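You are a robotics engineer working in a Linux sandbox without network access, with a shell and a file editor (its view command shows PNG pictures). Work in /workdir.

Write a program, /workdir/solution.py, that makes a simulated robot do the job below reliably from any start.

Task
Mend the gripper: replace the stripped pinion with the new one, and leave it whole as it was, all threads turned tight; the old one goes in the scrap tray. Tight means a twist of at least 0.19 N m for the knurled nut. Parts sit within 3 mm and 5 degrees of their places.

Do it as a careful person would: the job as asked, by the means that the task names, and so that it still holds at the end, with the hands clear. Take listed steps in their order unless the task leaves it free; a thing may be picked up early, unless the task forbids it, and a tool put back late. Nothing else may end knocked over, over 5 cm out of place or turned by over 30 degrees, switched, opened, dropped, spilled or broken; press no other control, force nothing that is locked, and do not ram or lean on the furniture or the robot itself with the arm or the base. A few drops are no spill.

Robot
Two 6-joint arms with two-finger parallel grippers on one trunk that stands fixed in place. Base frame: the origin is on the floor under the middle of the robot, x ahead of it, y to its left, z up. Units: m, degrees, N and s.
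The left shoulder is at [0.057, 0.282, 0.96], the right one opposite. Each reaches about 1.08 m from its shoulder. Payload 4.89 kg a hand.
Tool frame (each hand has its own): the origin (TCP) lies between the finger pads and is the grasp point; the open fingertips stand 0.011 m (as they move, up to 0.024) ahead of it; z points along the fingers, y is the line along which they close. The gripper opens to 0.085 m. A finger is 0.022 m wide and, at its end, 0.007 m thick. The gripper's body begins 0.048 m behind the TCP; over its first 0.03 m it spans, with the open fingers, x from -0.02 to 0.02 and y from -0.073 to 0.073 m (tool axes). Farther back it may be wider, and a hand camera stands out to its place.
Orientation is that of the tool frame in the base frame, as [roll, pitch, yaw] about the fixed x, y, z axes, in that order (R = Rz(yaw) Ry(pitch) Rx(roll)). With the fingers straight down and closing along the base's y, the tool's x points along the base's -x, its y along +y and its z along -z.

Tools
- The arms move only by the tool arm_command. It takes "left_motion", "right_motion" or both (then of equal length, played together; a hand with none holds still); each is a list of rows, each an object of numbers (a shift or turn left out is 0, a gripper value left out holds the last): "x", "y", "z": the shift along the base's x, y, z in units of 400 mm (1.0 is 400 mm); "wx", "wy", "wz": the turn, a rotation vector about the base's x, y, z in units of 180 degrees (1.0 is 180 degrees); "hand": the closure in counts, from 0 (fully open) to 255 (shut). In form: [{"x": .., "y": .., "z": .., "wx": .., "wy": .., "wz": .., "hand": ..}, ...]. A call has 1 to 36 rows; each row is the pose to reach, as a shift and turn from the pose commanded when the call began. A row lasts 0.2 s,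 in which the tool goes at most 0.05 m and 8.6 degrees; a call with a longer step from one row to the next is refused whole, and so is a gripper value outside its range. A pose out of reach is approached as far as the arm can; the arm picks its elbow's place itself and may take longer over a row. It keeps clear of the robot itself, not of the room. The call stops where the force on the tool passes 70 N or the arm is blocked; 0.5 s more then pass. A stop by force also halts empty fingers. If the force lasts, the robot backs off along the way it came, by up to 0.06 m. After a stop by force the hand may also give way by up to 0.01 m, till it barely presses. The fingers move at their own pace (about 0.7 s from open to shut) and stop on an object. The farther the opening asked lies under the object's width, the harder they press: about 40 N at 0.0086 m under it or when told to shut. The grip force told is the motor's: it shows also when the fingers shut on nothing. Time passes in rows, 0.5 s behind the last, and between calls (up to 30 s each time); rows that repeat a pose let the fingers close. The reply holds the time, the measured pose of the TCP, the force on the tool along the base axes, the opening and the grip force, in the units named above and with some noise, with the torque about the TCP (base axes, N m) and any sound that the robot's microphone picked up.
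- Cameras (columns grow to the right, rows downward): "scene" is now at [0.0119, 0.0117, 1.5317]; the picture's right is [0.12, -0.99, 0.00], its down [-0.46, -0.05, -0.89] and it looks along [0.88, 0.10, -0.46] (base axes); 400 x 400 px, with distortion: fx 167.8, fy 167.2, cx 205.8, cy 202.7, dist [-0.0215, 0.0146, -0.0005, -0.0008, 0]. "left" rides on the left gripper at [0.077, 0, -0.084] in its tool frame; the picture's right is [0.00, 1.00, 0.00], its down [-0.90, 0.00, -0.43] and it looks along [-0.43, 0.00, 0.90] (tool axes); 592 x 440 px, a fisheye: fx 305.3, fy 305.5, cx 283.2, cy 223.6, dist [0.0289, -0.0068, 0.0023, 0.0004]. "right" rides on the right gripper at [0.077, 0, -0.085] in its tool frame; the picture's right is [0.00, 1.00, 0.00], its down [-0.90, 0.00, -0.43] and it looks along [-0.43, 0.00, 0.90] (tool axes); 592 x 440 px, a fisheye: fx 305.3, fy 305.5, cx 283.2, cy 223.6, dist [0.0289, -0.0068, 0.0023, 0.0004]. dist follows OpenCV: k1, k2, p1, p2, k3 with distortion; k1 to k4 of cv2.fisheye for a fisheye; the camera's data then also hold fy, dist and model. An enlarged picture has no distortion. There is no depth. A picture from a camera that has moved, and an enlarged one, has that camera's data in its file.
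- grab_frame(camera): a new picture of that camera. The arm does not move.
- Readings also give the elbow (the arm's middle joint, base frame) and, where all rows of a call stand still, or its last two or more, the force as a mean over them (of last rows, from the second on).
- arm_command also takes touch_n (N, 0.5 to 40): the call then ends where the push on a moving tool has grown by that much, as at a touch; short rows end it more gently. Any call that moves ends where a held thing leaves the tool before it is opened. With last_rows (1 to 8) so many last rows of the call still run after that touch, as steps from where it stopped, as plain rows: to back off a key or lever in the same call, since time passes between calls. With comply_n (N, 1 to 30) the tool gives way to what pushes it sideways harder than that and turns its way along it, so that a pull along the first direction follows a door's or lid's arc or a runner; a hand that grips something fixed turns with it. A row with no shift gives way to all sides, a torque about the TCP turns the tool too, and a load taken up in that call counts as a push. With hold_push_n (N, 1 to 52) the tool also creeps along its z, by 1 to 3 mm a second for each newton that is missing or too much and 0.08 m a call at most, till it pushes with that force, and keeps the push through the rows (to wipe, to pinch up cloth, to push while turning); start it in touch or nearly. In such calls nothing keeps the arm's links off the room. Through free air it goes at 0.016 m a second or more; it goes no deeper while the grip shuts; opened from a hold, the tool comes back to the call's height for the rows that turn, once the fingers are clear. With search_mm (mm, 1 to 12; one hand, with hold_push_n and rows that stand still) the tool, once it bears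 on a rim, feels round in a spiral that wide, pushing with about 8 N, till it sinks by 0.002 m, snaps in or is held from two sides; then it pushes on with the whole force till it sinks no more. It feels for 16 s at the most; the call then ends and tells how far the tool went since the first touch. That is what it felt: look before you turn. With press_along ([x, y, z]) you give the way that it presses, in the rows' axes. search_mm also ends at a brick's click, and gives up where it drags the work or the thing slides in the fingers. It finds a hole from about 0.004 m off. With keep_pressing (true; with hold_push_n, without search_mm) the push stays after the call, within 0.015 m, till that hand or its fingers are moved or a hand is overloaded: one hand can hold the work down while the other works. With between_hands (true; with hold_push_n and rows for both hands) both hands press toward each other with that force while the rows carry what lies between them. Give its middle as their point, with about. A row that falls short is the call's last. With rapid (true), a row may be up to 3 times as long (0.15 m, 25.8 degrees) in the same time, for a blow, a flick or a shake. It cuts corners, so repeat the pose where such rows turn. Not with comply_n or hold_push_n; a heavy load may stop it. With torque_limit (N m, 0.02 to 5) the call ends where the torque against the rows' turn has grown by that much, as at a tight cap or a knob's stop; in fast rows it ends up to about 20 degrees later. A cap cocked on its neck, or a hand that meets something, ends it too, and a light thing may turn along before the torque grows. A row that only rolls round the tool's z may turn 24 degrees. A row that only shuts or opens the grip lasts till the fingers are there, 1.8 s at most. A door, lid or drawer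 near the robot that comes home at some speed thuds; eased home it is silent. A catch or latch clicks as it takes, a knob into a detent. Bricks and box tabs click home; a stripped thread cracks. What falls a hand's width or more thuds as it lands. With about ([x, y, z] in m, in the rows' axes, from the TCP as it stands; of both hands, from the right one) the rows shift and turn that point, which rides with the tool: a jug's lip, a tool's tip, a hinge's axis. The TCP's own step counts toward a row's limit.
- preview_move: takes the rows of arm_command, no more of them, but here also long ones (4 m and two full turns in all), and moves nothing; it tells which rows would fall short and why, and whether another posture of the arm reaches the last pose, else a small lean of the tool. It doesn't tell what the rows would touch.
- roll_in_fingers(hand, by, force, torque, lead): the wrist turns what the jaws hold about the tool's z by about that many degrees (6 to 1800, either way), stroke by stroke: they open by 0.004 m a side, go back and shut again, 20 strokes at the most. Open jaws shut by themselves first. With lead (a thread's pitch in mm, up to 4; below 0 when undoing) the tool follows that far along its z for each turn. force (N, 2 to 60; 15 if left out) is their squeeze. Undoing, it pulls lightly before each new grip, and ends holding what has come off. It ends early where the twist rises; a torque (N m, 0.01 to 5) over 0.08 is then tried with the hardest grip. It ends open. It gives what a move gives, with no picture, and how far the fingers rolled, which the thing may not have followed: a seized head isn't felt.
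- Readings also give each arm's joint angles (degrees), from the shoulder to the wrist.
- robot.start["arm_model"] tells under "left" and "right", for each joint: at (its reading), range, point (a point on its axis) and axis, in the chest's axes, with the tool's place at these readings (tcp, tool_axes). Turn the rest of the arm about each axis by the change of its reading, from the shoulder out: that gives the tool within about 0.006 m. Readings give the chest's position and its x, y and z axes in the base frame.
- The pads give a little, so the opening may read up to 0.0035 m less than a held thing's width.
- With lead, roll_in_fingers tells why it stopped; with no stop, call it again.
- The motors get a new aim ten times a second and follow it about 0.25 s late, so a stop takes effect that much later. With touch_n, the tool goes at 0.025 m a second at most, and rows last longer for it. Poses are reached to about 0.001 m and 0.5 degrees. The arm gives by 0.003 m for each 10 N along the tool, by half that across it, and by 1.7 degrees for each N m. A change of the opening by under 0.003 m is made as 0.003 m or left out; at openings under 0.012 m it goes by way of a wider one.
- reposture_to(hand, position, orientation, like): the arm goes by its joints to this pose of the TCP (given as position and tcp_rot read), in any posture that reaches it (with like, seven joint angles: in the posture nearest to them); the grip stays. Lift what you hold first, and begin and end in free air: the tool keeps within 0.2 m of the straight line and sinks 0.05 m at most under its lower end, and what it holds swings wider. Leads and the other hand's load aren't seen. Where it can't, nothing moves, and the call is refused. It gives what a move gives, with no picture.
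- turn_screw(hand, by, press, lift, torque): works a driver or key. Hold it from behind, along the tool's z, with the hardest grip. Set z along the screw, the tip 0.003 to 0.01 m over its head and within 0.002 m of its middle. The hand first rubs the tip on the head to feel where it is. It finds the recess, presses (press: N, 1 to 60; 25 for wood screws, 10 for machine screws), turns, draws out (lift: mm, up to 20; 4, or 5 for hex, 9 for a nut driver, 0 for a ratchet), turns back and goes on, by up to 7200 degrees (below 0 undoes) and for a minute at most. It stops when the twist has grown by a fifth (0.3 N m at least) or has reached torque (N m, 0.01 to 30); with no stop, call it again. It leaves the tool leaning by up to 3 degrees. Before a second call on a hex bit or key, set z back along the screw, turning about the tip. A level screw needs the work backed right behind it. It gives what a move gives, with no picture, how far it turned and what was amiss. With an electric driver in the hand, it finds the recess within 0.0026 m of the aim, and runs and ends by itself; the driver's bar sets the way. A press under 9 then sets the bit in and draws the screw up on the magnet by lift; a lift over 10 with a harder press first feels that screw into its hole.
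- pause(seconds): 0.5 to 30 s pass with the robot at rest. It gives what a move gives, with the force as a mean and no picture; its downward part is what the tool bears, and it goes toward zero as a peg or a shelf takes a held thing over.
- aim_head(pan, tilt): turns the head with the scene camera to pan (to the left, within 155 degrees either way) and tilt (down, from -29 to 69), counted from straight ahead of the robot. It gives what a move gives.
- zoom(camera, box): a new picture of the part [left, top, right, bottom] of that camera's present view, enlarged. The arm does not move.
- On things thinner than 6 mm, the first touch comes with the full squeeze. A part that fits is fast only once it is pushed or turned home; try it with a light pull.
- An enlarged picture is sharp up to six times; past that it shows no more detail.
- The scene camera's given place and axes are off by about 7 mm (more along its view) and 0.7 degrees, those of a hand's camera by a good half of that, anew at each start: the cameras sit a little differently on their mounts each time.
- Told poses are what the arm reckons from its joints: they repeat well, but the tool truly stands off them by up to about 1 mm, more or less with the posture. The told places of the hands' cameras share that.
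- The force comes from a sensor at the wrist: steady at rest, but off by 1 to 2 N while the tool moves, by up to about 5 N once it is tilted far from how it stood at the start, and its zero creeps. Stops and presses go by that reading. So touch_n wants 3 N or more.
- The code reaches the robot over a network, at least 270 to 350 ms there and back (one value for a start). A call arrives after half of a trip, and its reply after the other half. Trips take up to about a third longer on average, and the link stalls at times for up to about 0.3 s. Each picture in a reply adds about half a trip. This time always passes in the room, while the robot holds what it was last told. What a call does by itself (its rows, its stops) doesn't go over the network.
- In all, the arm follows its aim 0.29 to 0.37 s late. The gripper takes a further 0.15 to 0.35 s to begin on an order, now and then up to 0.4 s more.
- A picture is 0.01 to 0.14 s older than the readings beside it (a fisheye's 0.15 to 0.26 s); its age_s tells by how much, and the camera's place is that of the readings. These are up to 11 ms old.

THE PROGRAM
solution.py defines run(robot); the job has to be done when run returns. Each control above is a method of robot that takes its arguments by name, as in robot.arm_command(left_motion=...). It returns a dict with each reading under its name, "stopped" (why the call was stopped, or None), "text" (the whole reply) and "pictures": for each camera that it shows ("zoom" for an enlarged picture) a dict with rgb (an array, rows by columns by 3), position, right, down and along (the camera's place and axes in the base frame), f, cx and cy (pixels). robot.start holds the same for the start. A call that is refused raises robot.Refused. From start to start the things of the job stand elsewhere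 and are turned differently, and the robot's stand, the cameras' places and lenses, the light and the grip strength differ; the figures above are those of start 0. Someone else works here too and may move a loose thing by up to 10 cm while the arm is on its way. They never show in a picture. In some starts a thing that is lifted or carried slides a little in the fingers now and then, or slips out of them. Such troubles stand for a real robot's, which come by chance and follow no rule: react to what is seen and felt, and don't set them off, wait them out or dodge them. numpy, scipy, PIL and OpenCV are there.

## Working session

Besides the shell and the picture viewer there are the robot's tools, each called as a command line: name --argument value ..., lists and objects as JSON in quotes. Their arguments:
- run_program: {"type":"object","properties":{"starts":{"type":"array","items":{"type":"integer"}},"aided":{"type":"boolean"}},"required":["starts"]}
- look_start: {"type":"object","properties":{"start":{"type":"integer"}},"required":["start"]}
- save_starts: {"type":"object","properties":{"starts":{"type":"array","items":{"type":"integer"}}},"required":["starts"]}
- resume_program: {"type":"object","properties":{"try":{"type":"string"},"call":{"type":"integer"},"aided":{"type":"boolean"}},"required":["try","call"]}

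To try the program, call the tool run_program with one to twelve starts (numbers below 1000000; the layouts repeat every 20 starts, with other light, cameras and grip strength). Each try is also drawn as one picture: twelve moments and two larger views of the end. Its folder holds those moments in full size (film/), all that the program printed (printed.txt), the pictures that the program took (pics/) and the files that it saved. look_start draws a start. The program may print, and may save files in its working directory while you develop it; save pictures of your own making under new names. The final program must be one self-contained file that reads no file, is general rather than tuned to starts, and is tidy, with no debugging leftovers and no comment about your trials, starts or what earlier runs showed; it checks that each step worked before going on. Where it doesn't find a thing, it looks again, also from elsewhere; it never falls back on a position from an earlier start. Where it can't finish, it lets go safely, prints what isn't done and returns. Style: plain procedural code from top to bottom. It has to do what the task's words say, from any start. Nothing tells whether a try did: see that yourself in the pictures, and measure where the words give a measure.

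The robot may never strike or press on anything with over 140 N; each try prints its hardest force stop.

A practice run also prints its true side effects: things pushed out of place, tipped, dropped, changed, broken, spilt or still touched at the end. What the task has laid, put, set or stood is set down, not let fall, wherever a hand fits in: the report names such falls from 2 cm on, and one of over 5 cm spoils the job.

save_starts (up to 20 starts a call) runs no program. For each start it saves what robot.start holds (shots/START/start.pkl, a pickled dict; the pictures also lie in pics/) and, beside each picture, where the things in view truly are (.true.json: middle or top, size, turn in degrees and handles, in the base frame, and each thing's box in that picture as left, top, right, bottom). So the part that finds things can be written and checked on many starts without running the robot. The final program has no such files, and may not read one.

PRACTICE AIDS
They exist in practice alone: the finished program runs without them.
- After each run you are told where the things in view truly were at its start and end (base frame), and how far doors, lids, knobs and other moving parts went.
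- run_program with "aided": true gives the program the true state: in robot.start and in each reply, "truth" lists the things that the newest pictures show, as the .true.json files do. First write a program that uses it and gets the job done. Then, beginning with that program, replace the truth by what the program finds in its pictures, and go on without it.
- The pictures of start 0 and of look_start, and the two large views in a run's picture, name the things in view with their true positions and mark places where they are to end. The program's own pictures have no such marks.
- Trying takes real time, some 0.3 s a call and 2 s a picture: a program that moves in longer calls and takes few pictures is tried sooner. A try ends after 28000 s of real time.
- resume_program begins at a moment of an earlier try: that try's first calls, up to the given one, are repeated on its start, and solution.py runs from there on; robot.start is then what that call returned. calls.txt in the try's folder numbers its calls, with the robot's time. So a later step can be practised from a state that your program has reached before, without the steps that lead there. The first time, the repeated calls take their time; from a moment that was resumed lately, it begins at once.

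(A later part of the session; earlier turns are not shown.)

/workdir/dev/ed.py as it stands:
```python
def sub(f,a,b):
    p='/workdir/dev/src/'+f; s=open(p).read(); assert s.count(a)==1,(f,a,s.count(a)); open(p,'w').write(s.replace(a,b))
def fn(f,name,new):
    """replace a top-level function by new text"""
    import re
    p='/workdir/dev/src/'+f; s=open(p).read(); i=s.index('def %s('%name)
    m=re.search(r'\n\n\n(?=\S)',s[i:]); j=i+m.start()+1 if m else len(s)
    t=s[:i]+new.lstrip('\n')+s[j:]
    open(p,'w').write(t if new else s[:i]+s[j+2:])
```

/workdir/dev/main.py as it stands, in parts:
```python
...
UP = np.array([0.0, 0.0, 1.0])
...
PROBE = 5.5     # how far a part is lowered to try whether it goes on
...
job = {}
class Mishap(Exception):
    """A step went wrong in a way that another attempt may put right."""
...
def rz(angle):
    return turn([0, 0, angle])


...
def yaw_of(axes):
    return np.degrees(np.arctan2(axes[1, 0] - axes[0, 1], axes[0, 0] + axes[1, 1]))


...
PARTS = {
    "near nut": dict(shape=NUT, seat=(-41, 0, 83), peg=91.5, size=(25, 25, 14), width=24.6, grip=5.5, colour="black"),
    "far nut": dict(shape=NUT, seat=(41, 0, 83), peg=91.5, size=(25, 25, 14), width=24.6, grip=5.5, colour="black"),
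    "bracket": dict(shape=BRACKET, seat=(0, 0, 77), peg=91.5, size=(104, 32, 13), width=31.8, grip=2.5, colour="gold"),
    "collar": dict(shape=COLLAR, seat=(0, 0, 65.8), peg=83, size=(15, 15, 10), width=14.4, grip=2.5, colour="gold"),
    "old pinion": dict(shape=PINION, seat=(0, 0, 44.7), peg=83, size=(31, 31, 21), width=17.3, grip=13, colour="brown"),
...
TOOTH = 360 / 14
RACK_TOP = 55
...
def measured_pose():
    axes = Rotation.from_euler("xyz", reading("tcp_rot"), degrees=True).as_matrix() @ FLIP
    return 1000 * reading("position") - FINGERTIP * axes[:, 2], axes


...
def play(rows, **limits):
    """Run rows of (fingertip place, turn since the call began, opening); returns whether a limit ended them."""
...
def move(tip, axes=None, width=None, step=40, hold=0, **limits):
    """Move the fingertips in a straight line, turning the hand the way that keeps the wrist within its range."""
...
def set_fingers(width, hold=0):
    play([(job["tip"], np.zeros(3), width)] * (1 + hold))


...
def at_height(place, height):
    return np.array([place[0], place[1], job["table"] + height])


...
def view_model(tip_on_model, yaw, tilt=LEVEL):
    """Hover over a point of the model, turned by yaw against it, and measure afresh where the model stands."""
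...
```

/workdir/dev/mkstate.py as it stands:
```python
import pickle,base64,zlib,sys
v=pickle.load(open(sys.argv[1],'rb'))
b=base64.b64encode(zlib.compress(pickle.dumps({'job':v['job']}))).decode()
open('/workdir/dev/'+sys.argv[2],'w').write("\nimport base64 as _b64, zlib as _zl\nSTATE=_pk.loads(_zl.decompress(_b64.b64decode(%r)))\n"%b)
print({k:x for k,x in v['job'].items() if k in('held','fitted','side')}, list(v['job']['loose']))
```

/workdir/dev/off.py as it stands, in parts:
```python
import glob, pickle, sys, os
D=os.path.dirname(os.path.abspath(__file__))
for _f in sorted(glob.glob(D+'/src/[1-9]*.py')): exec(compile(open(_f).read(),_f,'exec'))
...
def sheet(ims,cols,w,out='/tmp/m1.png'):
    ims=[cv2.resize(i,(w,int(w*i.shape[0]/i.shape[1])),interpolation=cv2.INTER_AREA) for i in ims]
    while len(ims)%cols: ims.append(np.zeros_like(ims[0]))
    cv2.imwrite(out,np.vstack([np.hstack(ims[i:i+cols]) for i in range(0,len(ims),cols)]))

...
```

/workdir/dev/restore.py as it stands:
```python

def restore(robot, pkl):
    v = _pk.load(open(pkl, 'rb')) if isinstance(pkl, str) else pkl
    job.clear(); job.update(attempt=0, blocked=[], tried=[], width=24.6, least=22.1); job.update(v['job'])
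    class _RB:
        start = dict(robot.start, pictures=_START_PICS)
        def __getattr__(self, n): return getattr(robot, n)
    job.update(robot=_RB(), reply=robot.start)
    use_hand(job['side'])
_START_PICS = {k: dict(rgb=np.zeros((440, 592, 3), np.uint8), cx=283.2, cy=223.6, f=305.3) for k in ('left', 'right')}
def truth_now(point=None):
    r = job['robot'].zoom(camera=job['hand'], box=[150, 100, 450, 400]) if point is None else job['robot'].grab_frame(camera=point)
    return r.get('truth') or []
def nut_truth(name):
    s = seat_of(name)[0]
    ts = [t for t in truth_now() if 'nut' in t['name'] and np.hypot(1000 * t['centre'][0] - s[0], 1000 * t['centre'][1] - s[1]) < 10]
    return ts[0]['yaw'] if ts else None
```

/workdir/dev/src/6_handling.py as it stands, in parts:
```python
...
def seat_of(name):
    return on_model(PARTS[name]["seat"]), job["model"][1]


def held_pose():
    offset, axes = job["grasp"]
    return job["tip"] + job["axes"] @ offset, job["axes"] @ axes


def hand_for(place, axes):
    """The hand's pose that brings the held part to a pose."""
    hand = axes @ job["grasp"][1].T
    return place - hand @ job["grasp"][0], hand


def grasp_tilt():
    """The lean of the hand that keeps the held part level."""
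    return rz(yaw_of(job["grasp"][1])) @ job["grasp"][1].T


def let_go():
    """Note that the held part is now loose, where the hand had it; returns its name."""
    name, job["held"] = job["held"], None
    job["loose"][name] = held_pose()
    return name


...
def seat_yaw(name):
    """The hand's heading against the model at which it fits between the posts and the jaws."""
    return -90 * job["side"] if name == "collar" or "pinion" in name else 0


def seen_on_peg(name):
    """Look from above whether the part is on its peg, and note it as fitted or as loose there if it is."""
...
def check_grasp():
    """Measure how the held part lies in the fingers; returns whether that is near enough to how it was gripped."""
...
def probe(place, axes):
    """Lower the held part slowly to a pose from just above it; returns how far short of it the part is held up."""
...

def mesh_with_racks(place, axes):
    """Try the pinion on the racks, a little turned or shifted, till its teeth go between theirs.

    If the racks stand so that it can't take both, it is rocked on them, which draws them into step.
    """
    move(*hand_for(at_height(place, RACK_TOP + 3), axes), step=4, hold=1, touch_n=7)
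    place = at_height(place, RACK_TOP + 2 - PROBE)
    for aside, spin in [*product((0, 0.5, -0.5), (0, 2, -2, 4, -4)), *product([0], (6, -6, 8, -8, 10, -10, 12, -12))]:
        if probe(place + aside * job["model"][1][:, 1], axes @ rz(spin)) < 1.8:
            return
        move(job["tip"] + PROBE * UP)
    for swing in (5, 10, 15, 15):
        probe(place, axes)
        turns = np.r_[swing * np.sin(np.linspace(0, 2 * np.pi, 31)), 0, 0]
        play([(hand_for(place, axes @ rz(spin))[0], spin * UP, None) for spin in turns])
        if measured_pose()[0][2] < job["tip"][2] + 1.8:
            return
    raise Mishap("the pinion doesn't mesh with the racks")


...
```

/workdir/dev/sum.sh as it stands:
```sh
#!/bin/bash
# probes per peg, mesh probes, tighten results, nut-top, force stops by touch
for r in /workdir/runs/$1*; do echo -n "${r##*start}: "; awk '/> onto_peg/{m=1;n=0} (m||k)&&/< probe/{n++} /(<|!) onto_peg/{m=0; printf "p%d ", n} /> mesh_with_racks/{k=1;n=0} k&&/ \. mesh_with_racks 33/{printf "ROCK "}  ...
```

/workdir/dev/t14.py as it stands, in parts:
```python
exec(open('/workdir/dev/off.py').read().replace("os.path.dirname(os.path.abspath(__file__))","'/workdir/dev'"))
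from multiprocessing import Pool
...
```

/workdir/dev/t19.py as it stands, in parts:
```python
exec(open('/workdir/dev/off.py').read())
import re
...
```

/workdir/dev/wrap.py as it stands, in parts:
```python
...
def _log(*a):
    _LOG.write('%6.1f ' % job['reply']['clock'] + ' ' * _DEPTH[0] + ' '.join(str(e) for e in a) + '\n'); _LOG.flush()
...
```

run_program --starts '[219,223,224,225,226,227,228,229,230,231,233,234]' --aided true

```text
start 219: the program ran to its end; ended at 800 s after 356 calls; force stops 0; side effects: none; picture: runs/037_start219/film.png
truly, at the start (base frame, m): rack jaw middle [0.734, 0.06, 0.817], turned -90.0 degrees; rack jaw middle [0.72, 0.04, 0.817], turned 90.0 degrees; new pinion middle [0.71, -0.131, 0.754], turned -78.0 degrees; shaft bracket middle [0.727, 0.05, 0.823], turned -90.0 degrees; knurled nut middle [0.686, 0.05, 0.83], turned -90.0 degrees; knurled nut middle [0.768, 0.05, 0.83], turned -90.0 degrees; stripped pinion middle [0.727, 0.049, 0.795], turned 0.0 degrees; grip scrap top [0.727, 0.24, 0.744], turned -90.0 degrees; motor driver middle [0.672, 0.425, 0.758], turned -90.0 degrees; range sensor middle [0.742, 0.38, 0.763], turned -90.0 degrees; control board middle [0.687, 0.495, 0.758], turned -90.0 degrees; beacon middle [0.757, 0.47, 0.762], turned -90.0 degrees; module board middle [0.757, 0.47, 0.744], turned -90.0 degrees; battery pack middle [0.692, 0.57, 0.758], turned -90.0 degrees; rover wheel middle [0.832, 0.377, 0.756], turned -90.0 degrees; scrap tray middle [0.727, 0.24, 0.749], turned -90.0 degrees
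truly, at the end (base frame, m): rack jaw middle [0.734, 0.061, 0.817], turned -90.0 degrees; rack jaw middle [0.72, 0.04, 0.817], turned 90.0 degrees; new pinion middle [0.727, 0.05, 0.795], turned -155.0 degrees; shaft bracket middle [0.727, 0.05, 0.823], turned -90.0 degrees; knurled nut middle [0.686, 0.05, 0.83], turned 77.0 degrees; knurled nut middle [0.768, 0.05, 0.83], turned 72.0 degrees; stripped pinion middle [0.719, 0.232, 0.754], turned 75.0 degrees; grip scrap top [0.727, 0.24, 0.744], turned -90.0 degrees; hand knob middle [0.67, -0.465, 0.758], turned 0.0 degrees; motor driver middle [0.672, 0.425, 0.758], turned -90.0 degrees; control board middle [0.687, 0.495, 0.758], turned -90.0 degrees; battery pack middle [0.692, 0.57, 0.758], turned -90.0 degrees
The gripper is mended and the stripped pinion is in the scrap tray.

start 223: the program ran to its end; ended at 802 s after 359 calls; force stops 0; side effects: none; picture: runs/037_start223/film.png
truly, at the start (base frame, m): rack jaw middle [0.784, 0.06, 0.817], turned -90.0 degrees; rack jaw middle [0.77, 0.04, 0.817], turned 90.0 degrees; new pinion middle [0.734, -0.11, 0.754], turned -70.0 degrees; shaft bracket middle [0.777, 0.05, 0.823], turned -90.0 degrees; knurled nut middle [0.736, 0.05, 0.83], turned -90.0 degrees; knurled nut middle [0.818, 0.05, 0.83], turned -90.0 degrees; stripped pinion middle [0.777, 0.049, 0.795], turned 0.0 degrees; grip scrap top [0.777, 0.24, 0.744], turned -90.0 degrees; planet gear middle [0.727, -0.267, 0.755], turned -90.0 degrees; spares tray middle [0.734, -0.11, 0.749], turned -70.0 degrees; planet gear middle [0.807, -0.267, 0.755], turned -90.0 degrees; planet gear middle [0.887, -0.267, 0.755], turned -90.0 degrees; ring gear board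 middle [0.807, -0.365, 0.744], turned -90.0 degrees; gripper body middle [0.777, 0.05, 0.785], turned -90.0 degrees; hand knob middle [0.72, -0.465, 0.758], turned 0.0 degrees; ring gear middle [0.835, -0.412, 0.755], turned -90.0 degrees
truly, at the end (base frame, m): rack jaw middle [0.784, 0.061, 0.817], turned -90.0 degrees; rack jaw middle [0.77, 0.04, 0.817], turned 90.0 degrees; new pinion middle [0.777, 0.05, 0.795], turned -154.0 degrees; shaft bracket middle [0.777, 0.05, 0.823], turned -90.0 degrees; knurled nut middle [0.736, 0.05, 0.83], turned 100.0 degrees; knurled nut middle [0.818, 0.05, 0.83], turned 69.0 degrees; stripped pinion middle [0.77, 0.23, 0.754], turned 84.0 degrees; grip scrap top [0.777, 0.24, 0.744], turned -90.0 degrees; hand knob middle [0.72, -0.465, 0.758], turned 0.0 degrees; motor driver middle [0.722, 0.425, 0.758], turned -90.0 degrees
The gripper is mended and the stripped pinion is in the scrap tray.

start 224: the program ran to its end; ended at 859 s after 395 calls; force stops 0; side effects: none; picture: runs/037_start224/film.png
truly, at the start (base frame, m): rack jaw middle [0.784, -0.09, 0.817], turned -90.0 degrees; rack jaw middle [0.77, -0.11, 0.817], turned 90.0 degrees; new pinion middle [0.74, -0.308, 0.754], turned -89.0 degrees; shaft bracket middle [0.777, -0.1, 0.823], turned -90.0 degrees; knurled nut middle [0.736, -0.1, 0.83], turned -90.0 degrees; knurled nut middle [0.818, -0.1, 0.83], turned -90.0 degrees; stripped pinion middle [0.777, -0.101, 0.795], turned 0.0 degrees; grip scrap top [0.777, 0.09, 0.744], turned -90.0 degrees; spares tray middle [0.74, -0.308, 0.749], turned -89.0 degrees; planet gear middle [0.727, -0.417, 0.755], turned -90.0 degrees; motor driver middle [0.722, 0.275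, 0.758], turned -90.0 degrees; range sensor middle [0.792, 0.23, 0.763], turned -90.0 degrees; planet gear middle [0.807, -0.417, 0.755], turned -90.0 degrees; gripper body middle [0.777, -0.1, 0.785], turned -90.0 degrees; scrap tray middle [0.777, 0.09, 0.749], turned -90.0 degrees; control board middle [0.737, 0.345, 0.758], turned -90.0 degrees
truly, at the end (base frame, m): rack jaw middle [0.784, -0.09, 0.817], turned -90.0 degrees; rack jaw middle [0.77, -0.11, 0.817], turned 90.0 degrees; new pinion middle [0.777, -0.1, 0.795], turned 0.0 degrees; brass collar middle [0.777, -0.1, 0.811], turned -57.0 degrees; shaft bracket middle [0.777, -0.1, 0.823], turned -90.0 degrees; knurled nut middle [0.736, -0.1, 0.83], turned 90.0 degrees; knurled nut middle [0.818, -0.1, 0.83], turned 73.0 degrees; stripped pinion middle [0.766, 0.081, 0.754], turned -54.0 degrees; grip scrap top [0.777, 0.09, 0.744], turned -90.0 degrees; planet gear middle [0.727, -0.417, 0.755], turned -90.0 degrees
The gripper is mended and the stripped pinion is in the scrap tray.

start 225: the program ran to its end; ended at 814 s after 366 calls; force stops 0; side effects: none; picture: runs/037_start225/film.png
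truly, at the start (base frame, m): rack jaw middle [0.784, -0.09, 0.817], turned -90.0 degrees; rack jaw middle [0.77, -0.11, 0.817], turned 90.0 degrees; new pinion middle [0.766, -0.264, 0.754], turned -91.0 degrees; shaft bracket middle [0.777, -0.1, 0.823], turned -90.0 degrees; knurled nut middle [0.736, -0.1, 0.83], turned -90.0 degrees; knurled nut middle [0.818, -0.1, 0.83], turned -90.0 degrees; stripped pinion middle [0.777, -0.101, 0.795], turned 0.0 degrees; grip scrap top [0.777, 0.09, 0.744], turned -90.0 degrees; planet gear middle [0.727, -0.417, 0.755], turned -90.0 degrees; planet gear middle [0.807, -0.417, 0.755], turned -90.0 degrees; ring gear board middle [0.807, -0.515, 0.744], turned -90.0 degrees; hand knob middle [0.72, -0.615, 0.758], turned 0.0 degrees; spares tray middle [0.766, -0.264, 0.749], turned -91.0 degrees; ring gear middle [0.835, -0.562, 0.755], turned -90.0 degrees; planet gear middle [0.887, -0.417, 0.755], turned -90.0 degrees; motor driver middle [0.722, 0.275, 0.758], turned -90.0 degrees
truly, at the end (base frame, m): rack jaw middle [0.784, -0.089, 0.817], turned -90.0 degrees; rack jaw middle [0.77, -0.11, 0.817], turned 90.0 degrees; new pinion middle [0.777, -0.1, 0.795], turned 0.0 degrees; shaft bracket middle [0.777, -0.1, 0.823], turned -90.0 degrees; knurled nut middle [0.736, -0.1, 0.83], turned 79.0 degrees; knurled nut middle [0.818, -0.1, 0.83], turned 74.0 degrees; stripped pinion middle [0.768, 0.08, 0.754], turned -55.0 degrees; grip scrap top [0.777, 0.09, 0.744], turned -90.0 degrees; planet gear middle [0.727, -0.417, 0.755], turned -90.0 degrees
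Trying again: the bracket slipped out of the fingers.
The gripper is mended and the stripped pinion is in the scrap tray.

start 226: the program ran to its end; ended at 802 s after 353 calls; force stops 0; side effects: none; picture: runs/037_start226/film.png
truly, at the start (base frame, m): rack jaw middle [0.784, 0.01, 0.817], turned -90.0 degrees; rack jaw middle [0.77, -0.01, 0.817], turned 90.0 degrees; new pinion middle [0.736, -0.168, 0.754], turned -93.0 degrees; shaft bracket middle [0.777, 0.0, 0.823], turned -90.0 degrees; knurled nut middle [0.736, 0.0, 0.83], turned -90.0 degrees; knurled nut middle [0.818, 0.0, 0.83], turned -90.0 degrees; stripped pinion middle [0.777, -0.001, 0.795], turned 0.0 degrees; grip scrap top [0.777, 0.19, 0.744], turned -90.0 degrees; planet gear middle [0.727, -0.317, 0.755], turned -90.0 degrees; planet gear middle [0.807, -0.317, 0.755], turned -90.0 degrees; hand knob middle [0.72, -0.515, 0.758], turned 0.0 degrees; ring gear board middle [0.807, -0.415, 0.744], turned -90.0 degrees; ring gear middle [0.835, -0.462, 0.755], turned -90.0 degrees; spares tray middle [0.736, -0.168, 0.749], turned -93.0 degrees; planet gear middle [0.887, -0.317, 0.755], turned -90.0 degrees; motor driver middle [0.722, 0.375, 0.758], turned -90.0 degrees
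truly, at the end (base frame, m): rack jaw middle [0.784, 0.01, 0.817], turned -90.0 degrees; rack jaw middle [0.77, -0.01, 0.817], turned 90.0 degrees; new pinion middle [0.777, 0.0, 0.795], turned 0.0 degrees; brass collar middle [0.777, 0.0, 0.811], turned -102.0 degrees; shaft bracket middle [0.777, 0.0, 0.823], turned -90.0 degrees; knurled nut middle [0.736, 0.0, 0.83], turned 80.0 degrees; knurled nut middle [0.818, 0.0, 0.83], turned 115.0 degrees; stripped pinion middle [0.763, 0.185, 0.754], turned -49.0 degrees; grip scrap top [0.777, 0.19, 0.744], turned -90.0 degrees; hand knob middle [0.72, -0.515, 0.758], turned 0.0 degrees
The gripper is mended and the stripped pinion is in the scrap tray.

start 227: the program ran to its end; ended at 804 s after 356 calls; force stops 0; side effects: none; picture: runs/037_start227/film.png
truly, at the start (base frame, m): rack jaw middle [0.834, -0.04, 0.817], turned -90.0 degrees; rack jaw middle [0.82, -0.06, 0.817], turned 90.0 degrees; new pinion middle [0.821, -0.228, 0.754], turned -106.0 degrees; shaft bracket middle [0.827, -0.05, 0.823], turned -90.0 degrees; knurled nut middle [0.786, -0.05, 0.83], turned -90.0 degrees; knurled nut middle [0.868, -0.05, 0.83], turned -90.0 degrees; stripped pinion middle [0.827, -0.051, 0.795], turned 0.0 degrees; grip scrap top [0.827, 0.14, 0.744], turned -90.0 degrees; motor driver middle [0.772, 0.325, 0.758], turned -90.0 degrees; range sensor middle [0.842, 0.28, 0.763], turned -90.0 degrees; control board middle [0.787, 0.395, 0.758], turned -90.0 degrees; beacon middle [0.857, 0.37, 0.762], turned -90.0 degrees; module board middle [0.857, 0.37, 0.744], turned -90.0 degrees; battery pack middle [0.792, 0.47, 0.758], turned -90.0 degrees; scrap tray middle [0.827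, 0.14, 0.749], turned -90.0 degrees; rover wheel middle [0.932, 0.277, 0.756], turned -90.0 degrees
truly, at the end (base frame, m): rack jaw middle [0.834, -0.04, 0.817], turned -90.0 degrees; rack jaw middle [0.82, -0.06, 0.817], turned 91.0 degrees; new pinion middle [0.827, -0.05, 0.795], turned -26.0 degrees; brass collar middle [0.827, -0.05, 0.811], turned -90.0 degrees; shaft bracket middle [0.826, -0.05, 0.823], turned -90.0 degrees; knurled nut middle [0.786, -0.05, 0.83], turned 82.0 degrees; knurled nut middle [0.868, -0.05, 0.83], turned 98.0 degrees; stripped pinion middle [0.814, 0.132, 0.754], turned -54.0 degrees; grip scrap top [0.827, 0.14, 0.744], turned -90.0 degrees
The gripper is mended and the stripped pinion is in the scrap tray.

start 228: the program ran to its end; ended at 852 s after 379 calls; force stops 0; side effects: none; picture: runs/037_start228/film.png
truly, at the start (base frame, m): rack jaw middle [0.784, 0.11, 0.817], turned -90.0 degrees; rack jaw middle [0.77, 0.09, 0.817], turned 90.0 degrees; new pinion middle [0.759, -0.082, 0.754], turned -99.0 degrees; shaft bracket middle [0.777, 0.1, 0.823], turned -90.0 degrees; knurled nut middle [0.736, 0.1, 0.83], turned -90.0 degrees; stripped pinion middle [0.777, 0.099, 0.795], turned 0.0 degrees; grip scrap top [0.777, 0.29, 0.744], turned -90.0 degrees; planet gear middle [0.727, -0.217, 0.755], turned -90.0 degrees; spares tray middle [0.759, -0.082, 0.749], turned -99.0 degrees; motor driver middle [0.722, 0.475, 0.758], turned -90.0 degrees; planet gear middle [0.807, -0.217, 0.755], turned -90.0 degrees; range sensor middle [0.792, 0.43, 0.763], turned -90.0 degrees; scrap tray middle [0.777, 0.29, 0.749], turned -90.0 degrees; gripper body middle [0.777, 0.1, 0.785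], turned -90.0 degrees; control board middle [0.737, 0.545, 0.758], turned -90.0 degrees; beacon middle [0.807, 0.52, 0.762], turned -90.0 degrees
truly, at the end (base frame, m): rack jaw middle [0.784, 0.111, 0.817], turned -90.0 degrees; rack jaw middle [0.77, 0.09, 0.817], turned 90.0 degrees; new pinion middle [0.777, 0.1, 0.795], turned 179.0 degrees; brass collar middle [0.777, 0.1, 0.811], turned -89.0 degrees; shaft bracket middle [0.778, 0.1, 0.823], turned -90.0 degrees; knurled nut middle [0.736, 0.1, 0.83], turned 86.0 degrees; knurled nut middle [0.818, 0.1, 0.83], turned 79.0 degrees; stripped pinion middle [0.768, 0.281, 0.754], turned 79.0 degrees; grip scrap top [0.777, 0.29, 0.744], turned -90.0 degrees; motor driver middle [0.722, 0.475, 0.758], turned -90.0 degrees; hand knob middle [0.72, -0.415, 0.758], turned 0.0 degrees
Trying again: the fingers missed the collar.
The gripper is mended and the stripped pinion is in the scrap tray.

start 229: the program ran to its end; ended at 793 s after 359 calls; force stops 0; side effects: none; picture: runs/037_start229/film.png
truly, at the start (base frame, m): rack jaw middle [0.784, 0.06, 0.817], turned -90.0 degrees; rack jaw middle [0.77, 0.04, 0.817], turned 90.0 degrees; new pinion middle [0.728, -0.139, 0.754], turned -68.0 degrees; shaft bracket middle [0.777, 0.05, 0.823], turned -90.0 degrees; knurled nut middle [0.736, 0.05, 0.83], turned -90.0 degrees; knurled nut middle [0.818, 0.05, 0.83], turned -90.0 degrees; stripped pinion middle [0.777, 0.049, 0.795], turned 0.0 degrees; grip scrap top [0.777, 0.24, 0.744], turned -90.0 degrees; planet gear middle [0.727, -0.267, 0.755], turned -90.0 degrees; spares tray middle [0.728, -0.139, 0.749], turned -68.0 degrees; planet gear middle [0.807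, -0.267, 0.755], turned -90.0 degrees; hand knob middle [0.72, -0.465, 0.758], turned 0.0 degrees; ring gear board middle [0.807, -0.365, 0.744], turned -90.0 degrees; ring gear middle [0.835, -0.412, 0.755], turned -90.0 degrees; motor driver middle [0.722, 0.425, 0.758], turned -90.0 degrees; planet gear middle [0.887, -0.267, 0.755], turned -90.0 degrees
truly, at the end (base frame, m): rack jaw middle [0.784, 0.06, 0.817], turned -90.0 degrees; rack jaw middle [0.77, 0.039, 0.817], turned 90.0 degrees; new pinion middle [0.777, 0.05, 0.795], turned -155.0 degrees; brass collar middle [0.777, 0.05, 0.811], turned -88.0 degrees; shaft bracket middle [0.777, 0.05, 0.823], turned -90.0 degrees; knurled nut middle [0.736, 0.05, 0.83], turned 99.0 degrees; knurled nut middle [0.818, 0.05, 0.83], turned 112.0 degrees; stripped pinion middle [0.768, 0.231, 0.754], turned 75.0 degrees; grip scrap top [0.777, 0.24, 0.744], turned -90.0 degrees; hand knob middle [0.72, -0.465, 0.758], turned 0.0 degrees; motor driver middle [0.722, 0.425, 0.758], turned -90.0 degrees
The gripper is mended and the stripped pinion is in the scrap tray.

start 230: the program ran to its end; ended at 882 s after 402 calls; force stops 0; side effects: none; picture: runs/037_start230/film.png
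truly, at the start (base frame, m): rack jaw middle [0.834, -0.04, 0.817], turned -90.0 degrees; rack jaw middle [0.82, -0.06, 0.817], turned 90.0 degrees; new pinion middle [0.801, -0.249, 0.754], turned -79.0 degrees; shaft bracket middle [0.827, -0.05, 0.823], turned -90.0 degrees; knurled nut middle [0.786, -0.05, 0.83], turned -90.0 degrees; knurled nut middle [0.868, -0.05, 0.83], turned -90.0 degrees; stripped pinion middle [0.827, -0.051, 0.795], turned 0.0 degrees; grip scrap top [0.827, 0.14, 0.744], turned -90.0 degrees; planet gear middle [0.777, -0.367, 0.755], turned -90.0 degrees; planet gear middle [0.857, -0.367, 0.755], turned -90.0 degrees; spares tray middle [0.801, -0.249, 0.749], turned -79.0 degrees; ring gear board middle [0.857, -0.465, 0.744], turned -90.0 degrees; hand knob middle [0.77, -0.565, 0.758], turned 0.0 degrees; ring gear middle [0.885, -0.512, 0.755], turned -90.0 degrees; planet gear middle [0.937, -0.367, 0.755], turned -90.0 degrees; motor driver middle [0.772, 0.325, 0.758], turned -90.0 degrees
truly, at the end (base frame, m): rack jaw middle [0.834, -0.039, 0.817], turned -90.0 degrees; rack jaw middle [0.82, -0.061, 0.817], turned 90.0 degrees; new pinion middle [0.827, -0.05, 0.795], turned 2.0 degrees; brass collar middle [0.827, -0.05, 0.811], turned -113.0 degrees; shaft bracket middle [0.827, -0.051, 0.823], turned -90.0 degrees; knurled nut middle [0.786, -0.05, 0.83], turned 96.0 degrees; knurled nut middle [0.868, -0.05, 0.83], turned 111.0 degrees; stripped pinion middle [0.814, 0.13, 0.754], turned -54.0 degrees; grip scrap top [0.827, 0.14, 0.744], turned -90.0 degrees
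Trying again: the fingers missed the collar.
The gripper is mended and the stripped pinion is in the scrap tray.

start 231: the program ran to its end; ended at 851 s after 388 calls; force stops 0; side effects: none; picture: runs/037_start231/film.png
truly, at the start (base frame, m): rack jaw middle [0.834, 0.11, 0.817], turned -90.0 degrees; rack jaw middle [0.82, 0.09, 0.817], turned 90.0 degrees; new pinion middle [0.753, -0.054, 0.754], turned -94.0 degrees; shaft bracket middle [0.827, 0.1, 0.823], turned -90.0 degrees; knurled nut middle [0.786, 0.1, 0.83], turned -90.0 degrees; knurled nut middle [0.868, 0.1, 0.83], turned -90.0 degrees; stripped pinion middle [0.827, 0.099, 0.795], turned 0.0 degrees; grip scrap top [0.827, 0.29, 0.744], turned -90.0 degrees; motor driver middle [0.772, 0.475, 0.758], turned -90.0 degrees; planet gear middle [0.777, -0.217, 0.755], turned -90.0 degrees; scrap tray middle [0.827, 0.29, 0.749], turned -90.0 degrees; range sensor middle [0.842, 0.43, 0.763], turned -90.0 degrees; spares tray middle [0.753, -0.054, 0.749], turned -94.0 degrees; control board middle [0.787, 0.545, 0.758], turned -90.0 degrees; hand knob middle [0.77, -0.415, 0.758], turned 0.0 degrees; planet gear middle [0.857, -0.217, 0.755], turned -90.0 degrees
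truly, at the end (base frame, m): rack jaw middle [0.834, 0.11, 0.817], turned -90.0 degrees; rack jaw middle [0.82, 0.09, 0.817], turned 90.0 degrees; new pinion middle [0.827, 0.1, 0.795], turned -180.0 degrees; brass collar middle [0.827, 0.1, 0.811], turned -43.0 degrees; shaft bracket middle [0.827, 0.1, 0.823], turned -90.0 degrees; knurled nut middle [0.786, 0.1, 0.83], turned 83.0 degrees; knurled nut middle [0.868, 0.1, 0.83], turned 83.0 degrees; stripped pinion middle [0.818, 0.285, 0.754], turned 80.0 degrees; grip scrap top [0.827, 0.29, 0.744], turned -90.0 degrees
Trying again: the collar slipped out of the fingers.
The gripper is mended and the stripped pinion is in the scrap tray.

start 233: the program ran to its end; ended at 805 s after 355 calls; force stops 0; side effects: none; picture: runs/037_start233/film.png
truly, at the start (base frame, m): rack jaw middle [0.884, -0.09, 0.817], turned -90.0 degrees; rack jaw middle [0.87, -0.11, 0.817], turned 90.0 degrees; new pinion middle [0.866, -0.259, 0.754], turned -99.0 degrees; shaft bracket middle [0.877, -0.1, 0.823], turned -90.0 degrees; knurled nut middle [0.918, -0.1, 0.83], turned -90.0 degrees; grip scrap top [0.877, 0.09, 0.744], turned -90.0 degrees; planet gear middle [0.827, -0.417, 0.755], turned -90.0 degrees
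truly, at the end (base frame, m): rack jaw middle [0.884, -0.09, 0.817], turned -90.0 degrees; rack jaw middle [0.87, -0.111, 0.817], turned 90.0 degrees; new pinion middle [0.877, -0.1, 0.795], turned -26.0 degrees; brass collar middle [0.877, -0.1, 0.811], turned -90.0 degrees; shaft bracket middle [0.877, -0.101, 0.823], turned -90.0 degrees; knurled nut middle [0.836, -0.1, 0.83], turned 100.0 degrees; knurled nut middle [0.918, -0.1, 0.83], turned 55.0 degrees; stripped pinion middle [0.865, 0.078, 0.754], turned -58.0 degrees; grip scrap top [0.877, 0.09, 0.744], turned -90.0 degrees
The gripper is mended and the stripped pinion is in the scrap tray.

start 234: the program ran to its end; ended at 983 s after 452 calls; force stops 0; side effects: none; picture: runs/037_start234/film.png
truly, at the start (base frame, m): rack jaw middle [0.884, 0.06, 0.817], turned -90.0 degrees; rack jaw middle [0.87, 0.04, 0.817], turned 90.0 degrees; new pinion middle [0.875, -0.126, 0.754], turned -97.0 degrees; shaft bracket middle [0.877, 0.05, 0.823], turned -90.0 degrees; knurled nut middle [0.836, 0.05, 0.83], turned -90.0 degrees; stripped pinion middle [0.877, 0.049, 0.795], turned 0.0 degrees; grip scrap top [0.877, 0.24, 0.744], turned -90.0 degrees; planet gear middle [0.827, -0.267, 0.755], turned -90.0 degrees; planet gear middle [0.907, -0.267, 0.755], turned -90.0 degrees; hand knob middle [0.82, -0.465, 0.758], turned 0.0 degrees; spares tray middle [0.875, -0.126, 0.749], turned -97.0 degrees; ring gear board middle [0.907, -0.365, 0.744], turned -90.0 degrees; motor driver middle [0.822, 0.425, 0.758], turned -90.0 degrees; ring gear middle [0.935, -0.412, 0.755], turned -90.0 degrees; planet gear middle [0.987, -0.267, 0.755], turned -90.0 degrees; range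 sensor middle [0.892, 0.38, 0.763], turned -90.0 degrees
truly, at the end (base frame, m): rack jaw middle [0.884, 0.058, 0.817], turned -90.0 degrees; rack jaw middle [0.869, 0.042, 0.817], turned 90.0 degrees; new pinion middle [0.876, 0.05, 0.795], turned -163.0 degrees; brass collar middle [0.877, 0.05, 0.811], turned -91.0 degrees; shaft bracket middle [0.877, 0.05, 0.823], turned -90.0 degrees; knurled nut middle [0.836, 0.05, 0.83], turned 90.0 degrees; knurled nut middle [0.918, 0.05, 0.83], turned 99.0 degrees; stripped pinion middle [0.867, 0.233, 0.754], turned 77.0 degrees; grip scrap top [0.877, 0.24, 0.744], turned -90.0 degrees
The gripper is mended and the stripped pinion is in the scrap tray.
```

```bash
cd /workdir; dev/sum.sh 037; R=runs/037_start234; n=$(grep -n "> bring(new pinion,fit_part" $R/log.txt | cut -d: -f1); tail -n +$n $R/log.txt | awk '/> bring\(collar/{exit} {print}' | grep -E "T (rack|new)|< probe|check_grasp|> mesh|> onto|\. mesh_with_racks 33" | sed -E 's/ +/ /g; s/, /,/g; s/< locate\((v[0-9a-z_]+).*\) = /< locate \1 /; s/^ ?[0-9.]+ //; s/< probe\(\[[0-9.]+,//; s/,79[0-9.]+\]//' | uniq | cut -c1-100 | tail -46 | paste - - - ; ls $R/*check_grasp.png $R/*view_model.png $R/*peg.png | xargs -n1 basename | sort | sed -n 5,10p | tr '\n' ' '
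```

```text
219: h0.1 p1 m1 p1 p1 p1 t0.34 h0.1 p1 t0.3 h-0.0 search 1 exam 1
223: h0.0 p1 m1 p1 p1 p1 t0.3 h0.1 p1 t0.3 h-0.1 search 1 exam 1
224: h-1.5 p1 m6 p1 p1 p1 t0.29 h-0.0 p1 t0.36 h0.1 search 2 exam 2
225: h0.2 p1 m1 p1 p1 p1 t0.36 h-0.0 p1 t0.3 h-0.0 search 1 exam 1
226: h0.2 p1 m1 p1 p1 p1 t0.3 h0.2 p1 t0.3 h0.1 search 1 exam 1
227: h0.6 p1 m1 p1 p1 p1 t0.34 h0.1 p1 t0.33 h0.3 search 1 exam 1
228: h-0.3 p1 m1 p1 p1 p1 t0.4 h0.1 p1 t0.43 h0.1 search 2 exam 2
229: h-0.5 p1 m1 p1 p1 p1 t0.3 h-0.1 p1 t0.36 h-0.2 search 1 exam 1
230: h0.1 p1 m8 p1 p1 p1 t0.34 h0.0 p1 t0.38 h-0.1 search 2 exam 2
231: h-0.6 p1 m1 p1 p1 p1 t0.4 h0.2 p1 t0.29 h0.2 search 2 exam 2
233: h-0.1 p1 m1 p1 p1 p1 t0.29 h0.1 p1 t0.31 h0.3 search 1 exam 1
234: h-0.1 p1 m25 p1 p1 p1 t0.31 h-0.1 p1 t0.34 h-0.2 search 2 exam 3
T rack jaw [870,40,817] yaw 90.0 tilt 1	T new pinion [888,-99,754] yaw -92.0 tilt 0	T rack jaw [884,60,817] yaw -90.0 tilt 1
T rack jaw [870,40,817] yaw 90.0 tilt 1	T new pinion [876,50,870] yaw -150.0 tilt 0	> check_grasp()
LOOK v038_check_grasp	T rack jaw [884,60,817] yaw -90.0 tilt 1	T rack jaw [870,40,817] yaw 90.0 tilt 1
T new pinion [876,50,870] yaw -150.0 tilt 0	< locate(v038_check_grasp,arr(240,3,3),(([876.04,50.32,859.29],R(-59.0,0.1)),([876.04,50.32,859.29],	< check_grasp = True
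> onto_peg(new pinion,R(-51.4,0.0))	50.05,819.4],R(-51.4,0.0)) = -0.00522	> mesh_with_racks([876.86,50.05,819.4],R(-51.4,0.0))
50.05,R(-51.4,0.0)) = 3.3	50.05,R(-49.4,0.0)) = 3.4	50.05,R(-53.4,0.0)) = 3.3
50.05,R(-47.4,0.0)) = 3.01	50.05,R(-55.4,0.0)) = 3.09	50.55,R(-51.4,0.0)) = 3.1
50.55,R(-49.4,0.0)) = 3.22	50.55,R(-53.4,0.0)) = 3.13	50.55,R(-47.4,0.0)) = 3.09
50.55,R(-55.4,0.0)) = 3.02	49.55,R(-51.4,0.0)) = 3.22	49.55,R(-49.4,0.0)) = 3.22
49.55,R(-53.4,0.0)) = 3.12	49.55,R(-47.4,0.0)) = 3.12	49.55,R(-55.4,0.0)) = 3.21
50.05,R(-45.4,0.0)) = 3.11	50.05,R(-57.4,0.0)) = 2.82	50.05,R(-43.4,0.0)) = 2.62
50.05,R(-59.4,0.0)) = 2.92	50.05,R(-41.4,0.0)) = 2.62	50.05,R(-61.4,0.0)) = 3.01
50.05,R(-39.4,0.0)) = 2.82	50.05,R(-63.4,0.0)) = 2.81	50.05,R(-51.4,0.0)) = 3.02
50.05,R(-51.4,0.0)) = 2.61	T rack jaw [885,58,817] yaw -90.0 tilt 1	T rack jaw [869,42,817] yaw 90.0 tilt 1
T new pinion [877,50 yaw -163.0 tilt 0	T rack jaw [885,58,817] yaw -90.0 tilt 1	T rack jaw [869,42,817] yaw 90.0 tilt 1
T new pinion [877,50 yaw -163.0 tilt 0		
v016_view_model.png v037_view_model.png v038_check_grasp.png v039_view_model.png v040_seen_on_peg.png v042_view_model.png 
```

```bash
cd /workdir; R=runs/037_start234; n=$(grep -n "LOOK v038" $R/log.txt | cut -d: -f1); tail -n +$((n-12)) $R/log.txt | grep -v "   T " | head -22 | sed -E 's/ +/ /g; s/, /,/g; s/< locate\((v[0-9a-z_]+).*\) = /< locate \1 /' | cut -c1-150; echo ...; grep -B3 -A12 "mesh_with_racks 3" $R/log.txt | tail -16 | sed -E 's/ +/ /g; s/, /,/g' | cut -c1-140;  grep "locate(v040" $R/log.txt | sed -E 's/.*\) = //'; cd dev; python3 - <<'EOF'
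exec(open('/workdir/dev/off.py').read().replace("os.path.dirname(os.path.abspath(__file__))","'/workdir/dev'"))
sheet([cv2.imread('../runs/037_start234/'+n+'.png') for n in ('v037_view_model','v038_check_grasp','v040_seen_on_peg')],3,450)
EOF
```

```text
 494.2 LOOK v037_view_model
 494.2 < locate v037_view_model ([876.86,50.05,739.9],R(0.1,0.0),0.776)
 494.2 > check_grasp()
 494.2 LOOK v038_check_grasp
 494.2 < locate(v038_check_grasp,arr(240,3,3),(([876.04,50.32,859.29],R(-59.0,0.1)),([876.04,50.32,859.29],R(-56.0,0.1)),([876.04,50.32,859.29],R(-53.
 494.2 < check_grasp = True
 494.2 > onto_peg(new pinion,R(-51.4,0.0))
 496.5 . onto_peg 2 [876.2,51.0,848.5] e [-0.5,0.5,-0.0] R(-95.3,13.6) j6 -84 F [-0.3,-0.8,0.5] Tz 0.01 w 17.3 g 21.6 
 498.3 . onto_peg 4 [876.1,51.2,841.0] e [-0.6,0.7,-0.5] R(-95.3,13.6) j6 -83 F [0.5,-0.6,0.0] Tz -0.03 w 17.3 g 21.3 
 499.4 . probe 1 [876.3,50.0,840.2] e [-0.9,0.0,-0.3] R(-95.3,13.6) j6 -83 F [0.4,-0.6,-0.2] Tz -0.02 w 17.3 g 21.3 
 501.4 . probe 5 [876.4,50.1,835.0] e [-0.8,0.1,-0.0] R(-95.3,13.6) j6 -83 F [0.66,-0.6,0.09] Tz 0.0 w 17.3 g 21.5 
 501.4 < probe([876.86,50.05,819.4],R(-51.4,0.0)) = -0.00522
 501.4 < onto_peg = [876.86,50.05,819.4]
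 501.4 > mesh_with_racks([876.86,50.05,819.4],R(-51.4,0.0))
 503.7 . mesh_with_racks 7 [876.8,50.5,813.2] e [0.1,0.0,-0.3] R(-95.3,13.6) j6 -83 F [0.3,-1.0,0.3] Tz 0.0 w 16.7 g 19.5 
 504.9 . probe 1 [876.6,50.5,812.3] e [-0.1,0.0,-0.2] R(-95.3,13.6) j6 -83 F [-0.2,-0.8,0.3] Tz 0.01 w 16.7 g 19.7 
 506.8 . probe 5 [876.7,50.6,810.3] e [0.0,0.2,3.3] R(-95.3,13.7) j6 -83 F [-0.73,-0.34,5.37] Tz 0.0 w 16.7 g 19.6 
 506.8 < probe([876.86,50.05,791.4],R(-51.4,0.0)) = 3.3
 508.0 . mesh_with_racks 1 [876.4,50.4,811.5] e [-0.2,-0.1,-1.0] R(-95.3,13.6) j6 -83 F [2.9,-1.4,-1.4] Tz 0.02 w 16.7 g 19.9 
 509.1 . probe 1 [876.6,50.3,812.8] e [-0.2,-0.3,0.3] R(-93.1,13.6) j6 -81 F [0.4,-0.8,0.0] Tz -0.02 w 16.7 g 19.9 
 511.1 . probe 5 [876.7,50.3,810.4] e [-0.1,-0.2,3.4] R(-93.1,13.7) j6 -81 F [-0.54,0.01,5.1] Tz -0.02 w 16.7 g 18.9 
 511.1 < probe([876.86,50.05,791.4],R(-49.4,0.0)) = 3.4
...
([876.55,50.1,784.6],R(-8.7,0.0),0.872)
```

View /tmp/m1.png

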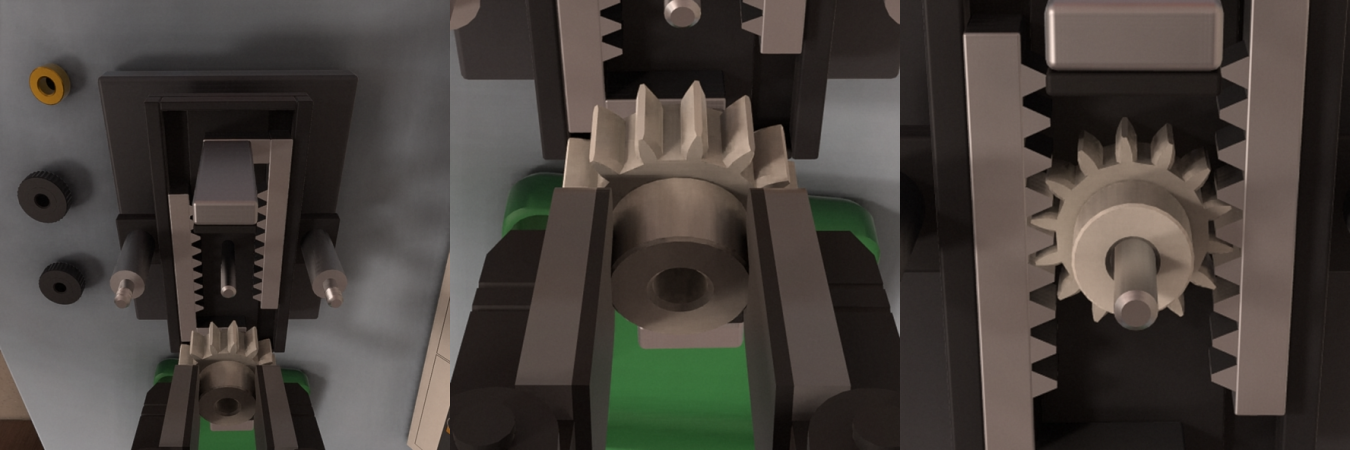

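```bash
cd /workdir/dev; cat > /tmp/e.py <<'EOF'
import sys; sys.path.insert(0,'/workdir/dev')
from ed import *
F='6_handling.py'
fn(F,'line_up','''
def square(name, hand_yaw):
    """The axes at which the held part fits the model, with the hand as near as may be to a heading against it."""
    period = {"bracket": 180, "new pinion": TOOTH}.get(name, 1)
    return job["model"][1] @ rz(period * round((hand_yaw + yaw_of(job["grasp"][1])) / period))


def line_up(name, yaw):
    """Hover over the part's seat and measure the block and the grasp; returns the axes that the part is to have."""
    view_model(PARTS[name]["seat"], yaw, grasp_tilt())
    if not check_grasp() and job["attempt"] < 4:  # the last attempts go by feel alone
        raise Mishap(f"the {name} has shifted in the fingers")
    return square(name, yaw)
''')
fn(F,'mesh_with_racks','''
def mesh_with_racks(name, place, axes):
    """Try the pinion on the racks, a little turned or shifted, till its teeth go between theirs.

    If the racks stand so that it can't take both, it is rocked on them, which draws them into step.
    """
    move(*hand_for(at_height(place, RACK_TOP + 3), axes), step=4, hold=1, touch_n=7)
    place = at_height(place, RACK_TOP + 2 - PROBE)
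    for turns in ([0], [0, 2, -2, 4, -4], [7, -7, 10, -10, 13]):
        for spin, aside in product(turns, (0, 0.5, -0.5)):
            if probe(place + aside * job["model"][1][:, 1], axes @ rz(spin)) < 1.8:
                return
            move(job["tip"] + PROBE * UP)
        check_grasp()
        axes = square(name, seat_yaw(name))
    for swing in (5, 10, 15, 15):
        probe(place, axes)
        turns = np.r_[swing * np.sin(np.linspace(0, 2 * np.pi, 31)), 0, 0]
        play([(hand_for(place, axes @ rz(spin))[0], spin * UP, None) for spin in turns])
        if measured_pose()[0][2] < job["tip"][2] + 1.8:
            return
    raise Mishap("the pinion doesn't mesh with the racks")


def restore_jaws(name):
    """Turn the meshed pinion square, which puts the racks back where they stood if they have been shifted."""
    move(job["tip"] - 4 * UP, step=2, touch_n=8)
    if check_grasp():
        hand_yaw = yaw_of(job["model"][1].T @ job["axes"])
        move(*hand_for(held_pose()[0], square(name, hand_yaw)), hold=1)
''')
sub(F,'''        mesh_with_racks(place, axes)
''','''        mesh_with_racks(name, place, axes)
        restore_jaws(name)
''')
EOF
python3 /tmp/e.py && python3 mkstate.py ../runs/037_start234/v038_check_grasp.pkl state234.py && cat > x8.py <<'EOF'
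def run(robot):
    restore(robot, STATE)
    try:
        name = 'new pinion'
        axes = job['model'][1] @ rz(-51.43); place = np.array([876.86,50.05,819.4])
        if BLIND:
            global check_grasp
            cg = check_grasp; check_grasp = lambda: False
        mesh_with_racks(name, place, axes)
        if BLIND: check_grasp = cg
        restore_jaws(name)
        home = job["tip"] + (seat_of(name)[0] - held_pose()[0])[2] * UP
        move(home + 2 * UP, step=3, touch_n=8)
        move(home - 1.5 * UP, step=2, hold=2)
        let_go(); set_fingers(28); print(seen_on_peg(name), job['fitted'])
    except Exception:
        _log(_tb.format_exc()); print(_tb.format_exc()[-900:])
BLIND = False
EOF
./build.sh dev restore.py state234.py x8.py; awk '$2>=501 && $2<505' ../runs/037_start234/calls.txt
```

```text
{'held': 'new pinion', 'fitted': set(), 'side': 1} ['near nut', 'far nut', 'bracket', 'collar', 'old pinion']
1387 main.py
209 501.4 s arm_command
210 503.7 s arm_command
211 504.9 s arm_command
```

resume_program --try "037_start234" --call 210 --aided true

```text
start 234: the program ran to its end; ended at 691 s after 121 calls; force stops 0; side effects: none; picture: runs/038_start234/film.png
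truly, at the start (base frame, m): rack jaw middle [0.884, 0.06, 0.817], turned -90.0 degrees; rack jaw middle [0.87, 0.04, 0.817], turned 90.0 degrees; new pinion middle [0.875, -0.126, 0.754], turned -97.0 degrees; shaft bracket middle [0.877, 0.05, 0.823], turned -90.0 degrees; knurled nut middle [0.836, 0.05, 0.83], turned -90.0 degrees; stripped pinion middle [0.877, 0.049, 0.795], turned 0.0 degrees; grip scrap top [0.877, 0.24, 0.744], turned -90.0 degrees; planet gear middle [0.827, -0.267, 0.755], turned -90.0 degrees; planet gear middle [0.907, -0.267, 0.755], turned -90.0 degrees; hand knob middle [0.82, -0.465, 0.758], turned 0.0 degrees; spares tray middle [0.875, -0.126, 0.749], turned -97.0 degrees; ring gear board middle [0.907, -0.365, 0.744], turned -90.0 degrees; motor driver middle [0.822, 0.425, 0.758], turned -90.0 degrees; ring gear middle [0.935, -0.412, 0.755], turned -90.0 degrees; planet gear middle [0.987, -0.267, 0.755], turned -90.0 degrees; range sensor middle [0.892, 0.38, 0.763], turned -90.0 degrees
truly, at the end (base frame, m): rack jaw middle [0.885, 0.06, 0.817], turned -90.0 degrees; rack jaw middle [0.869, 0.04, 0.817], turned 90.0 degrees; new pinion middle [0.877, 0.05, 0.795], turned -155.0 degrees; brass collar middle [0.798, 0.11, 0.745], turned 0.0 degrees; shaft bracket middle [0.754, 0.191, 0.746], turned 180.0 degrees; knurled nut middle [0.779, 0.006, 0.747], turned 146.0 degrees; knurled nut middle [0.783, 0.059, 0.747], turned 127.0 degrees; stripped pinion middle [0.867, 0.233, 0.754], turned 77.0 degrees; grip scrap top [0.877, 0.24, 0.744], turned -90.0 degrees; gripper body middle [0.877, 0.05, 0.785], turned -90.0 degrees; leaflet middle [1.096, 0.062, 0.873], turned -83.0 degrees; spares tray middle [0.875,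 -0.126, 0.749], turned -97.0 degrees; scrap tray middle [0.877, 0.24, 0.749], turned -90.0 degrees; planet gear middle [0.907, -0.267, 0.755], turned -90.0 degrees; planet gear middle [0.827, -0.267, 0.755], turned -90.0 degrees; range sensor middle [0.892, 0.38, 0.763], turned -90.0 degrees
True {'new pinion'}
```

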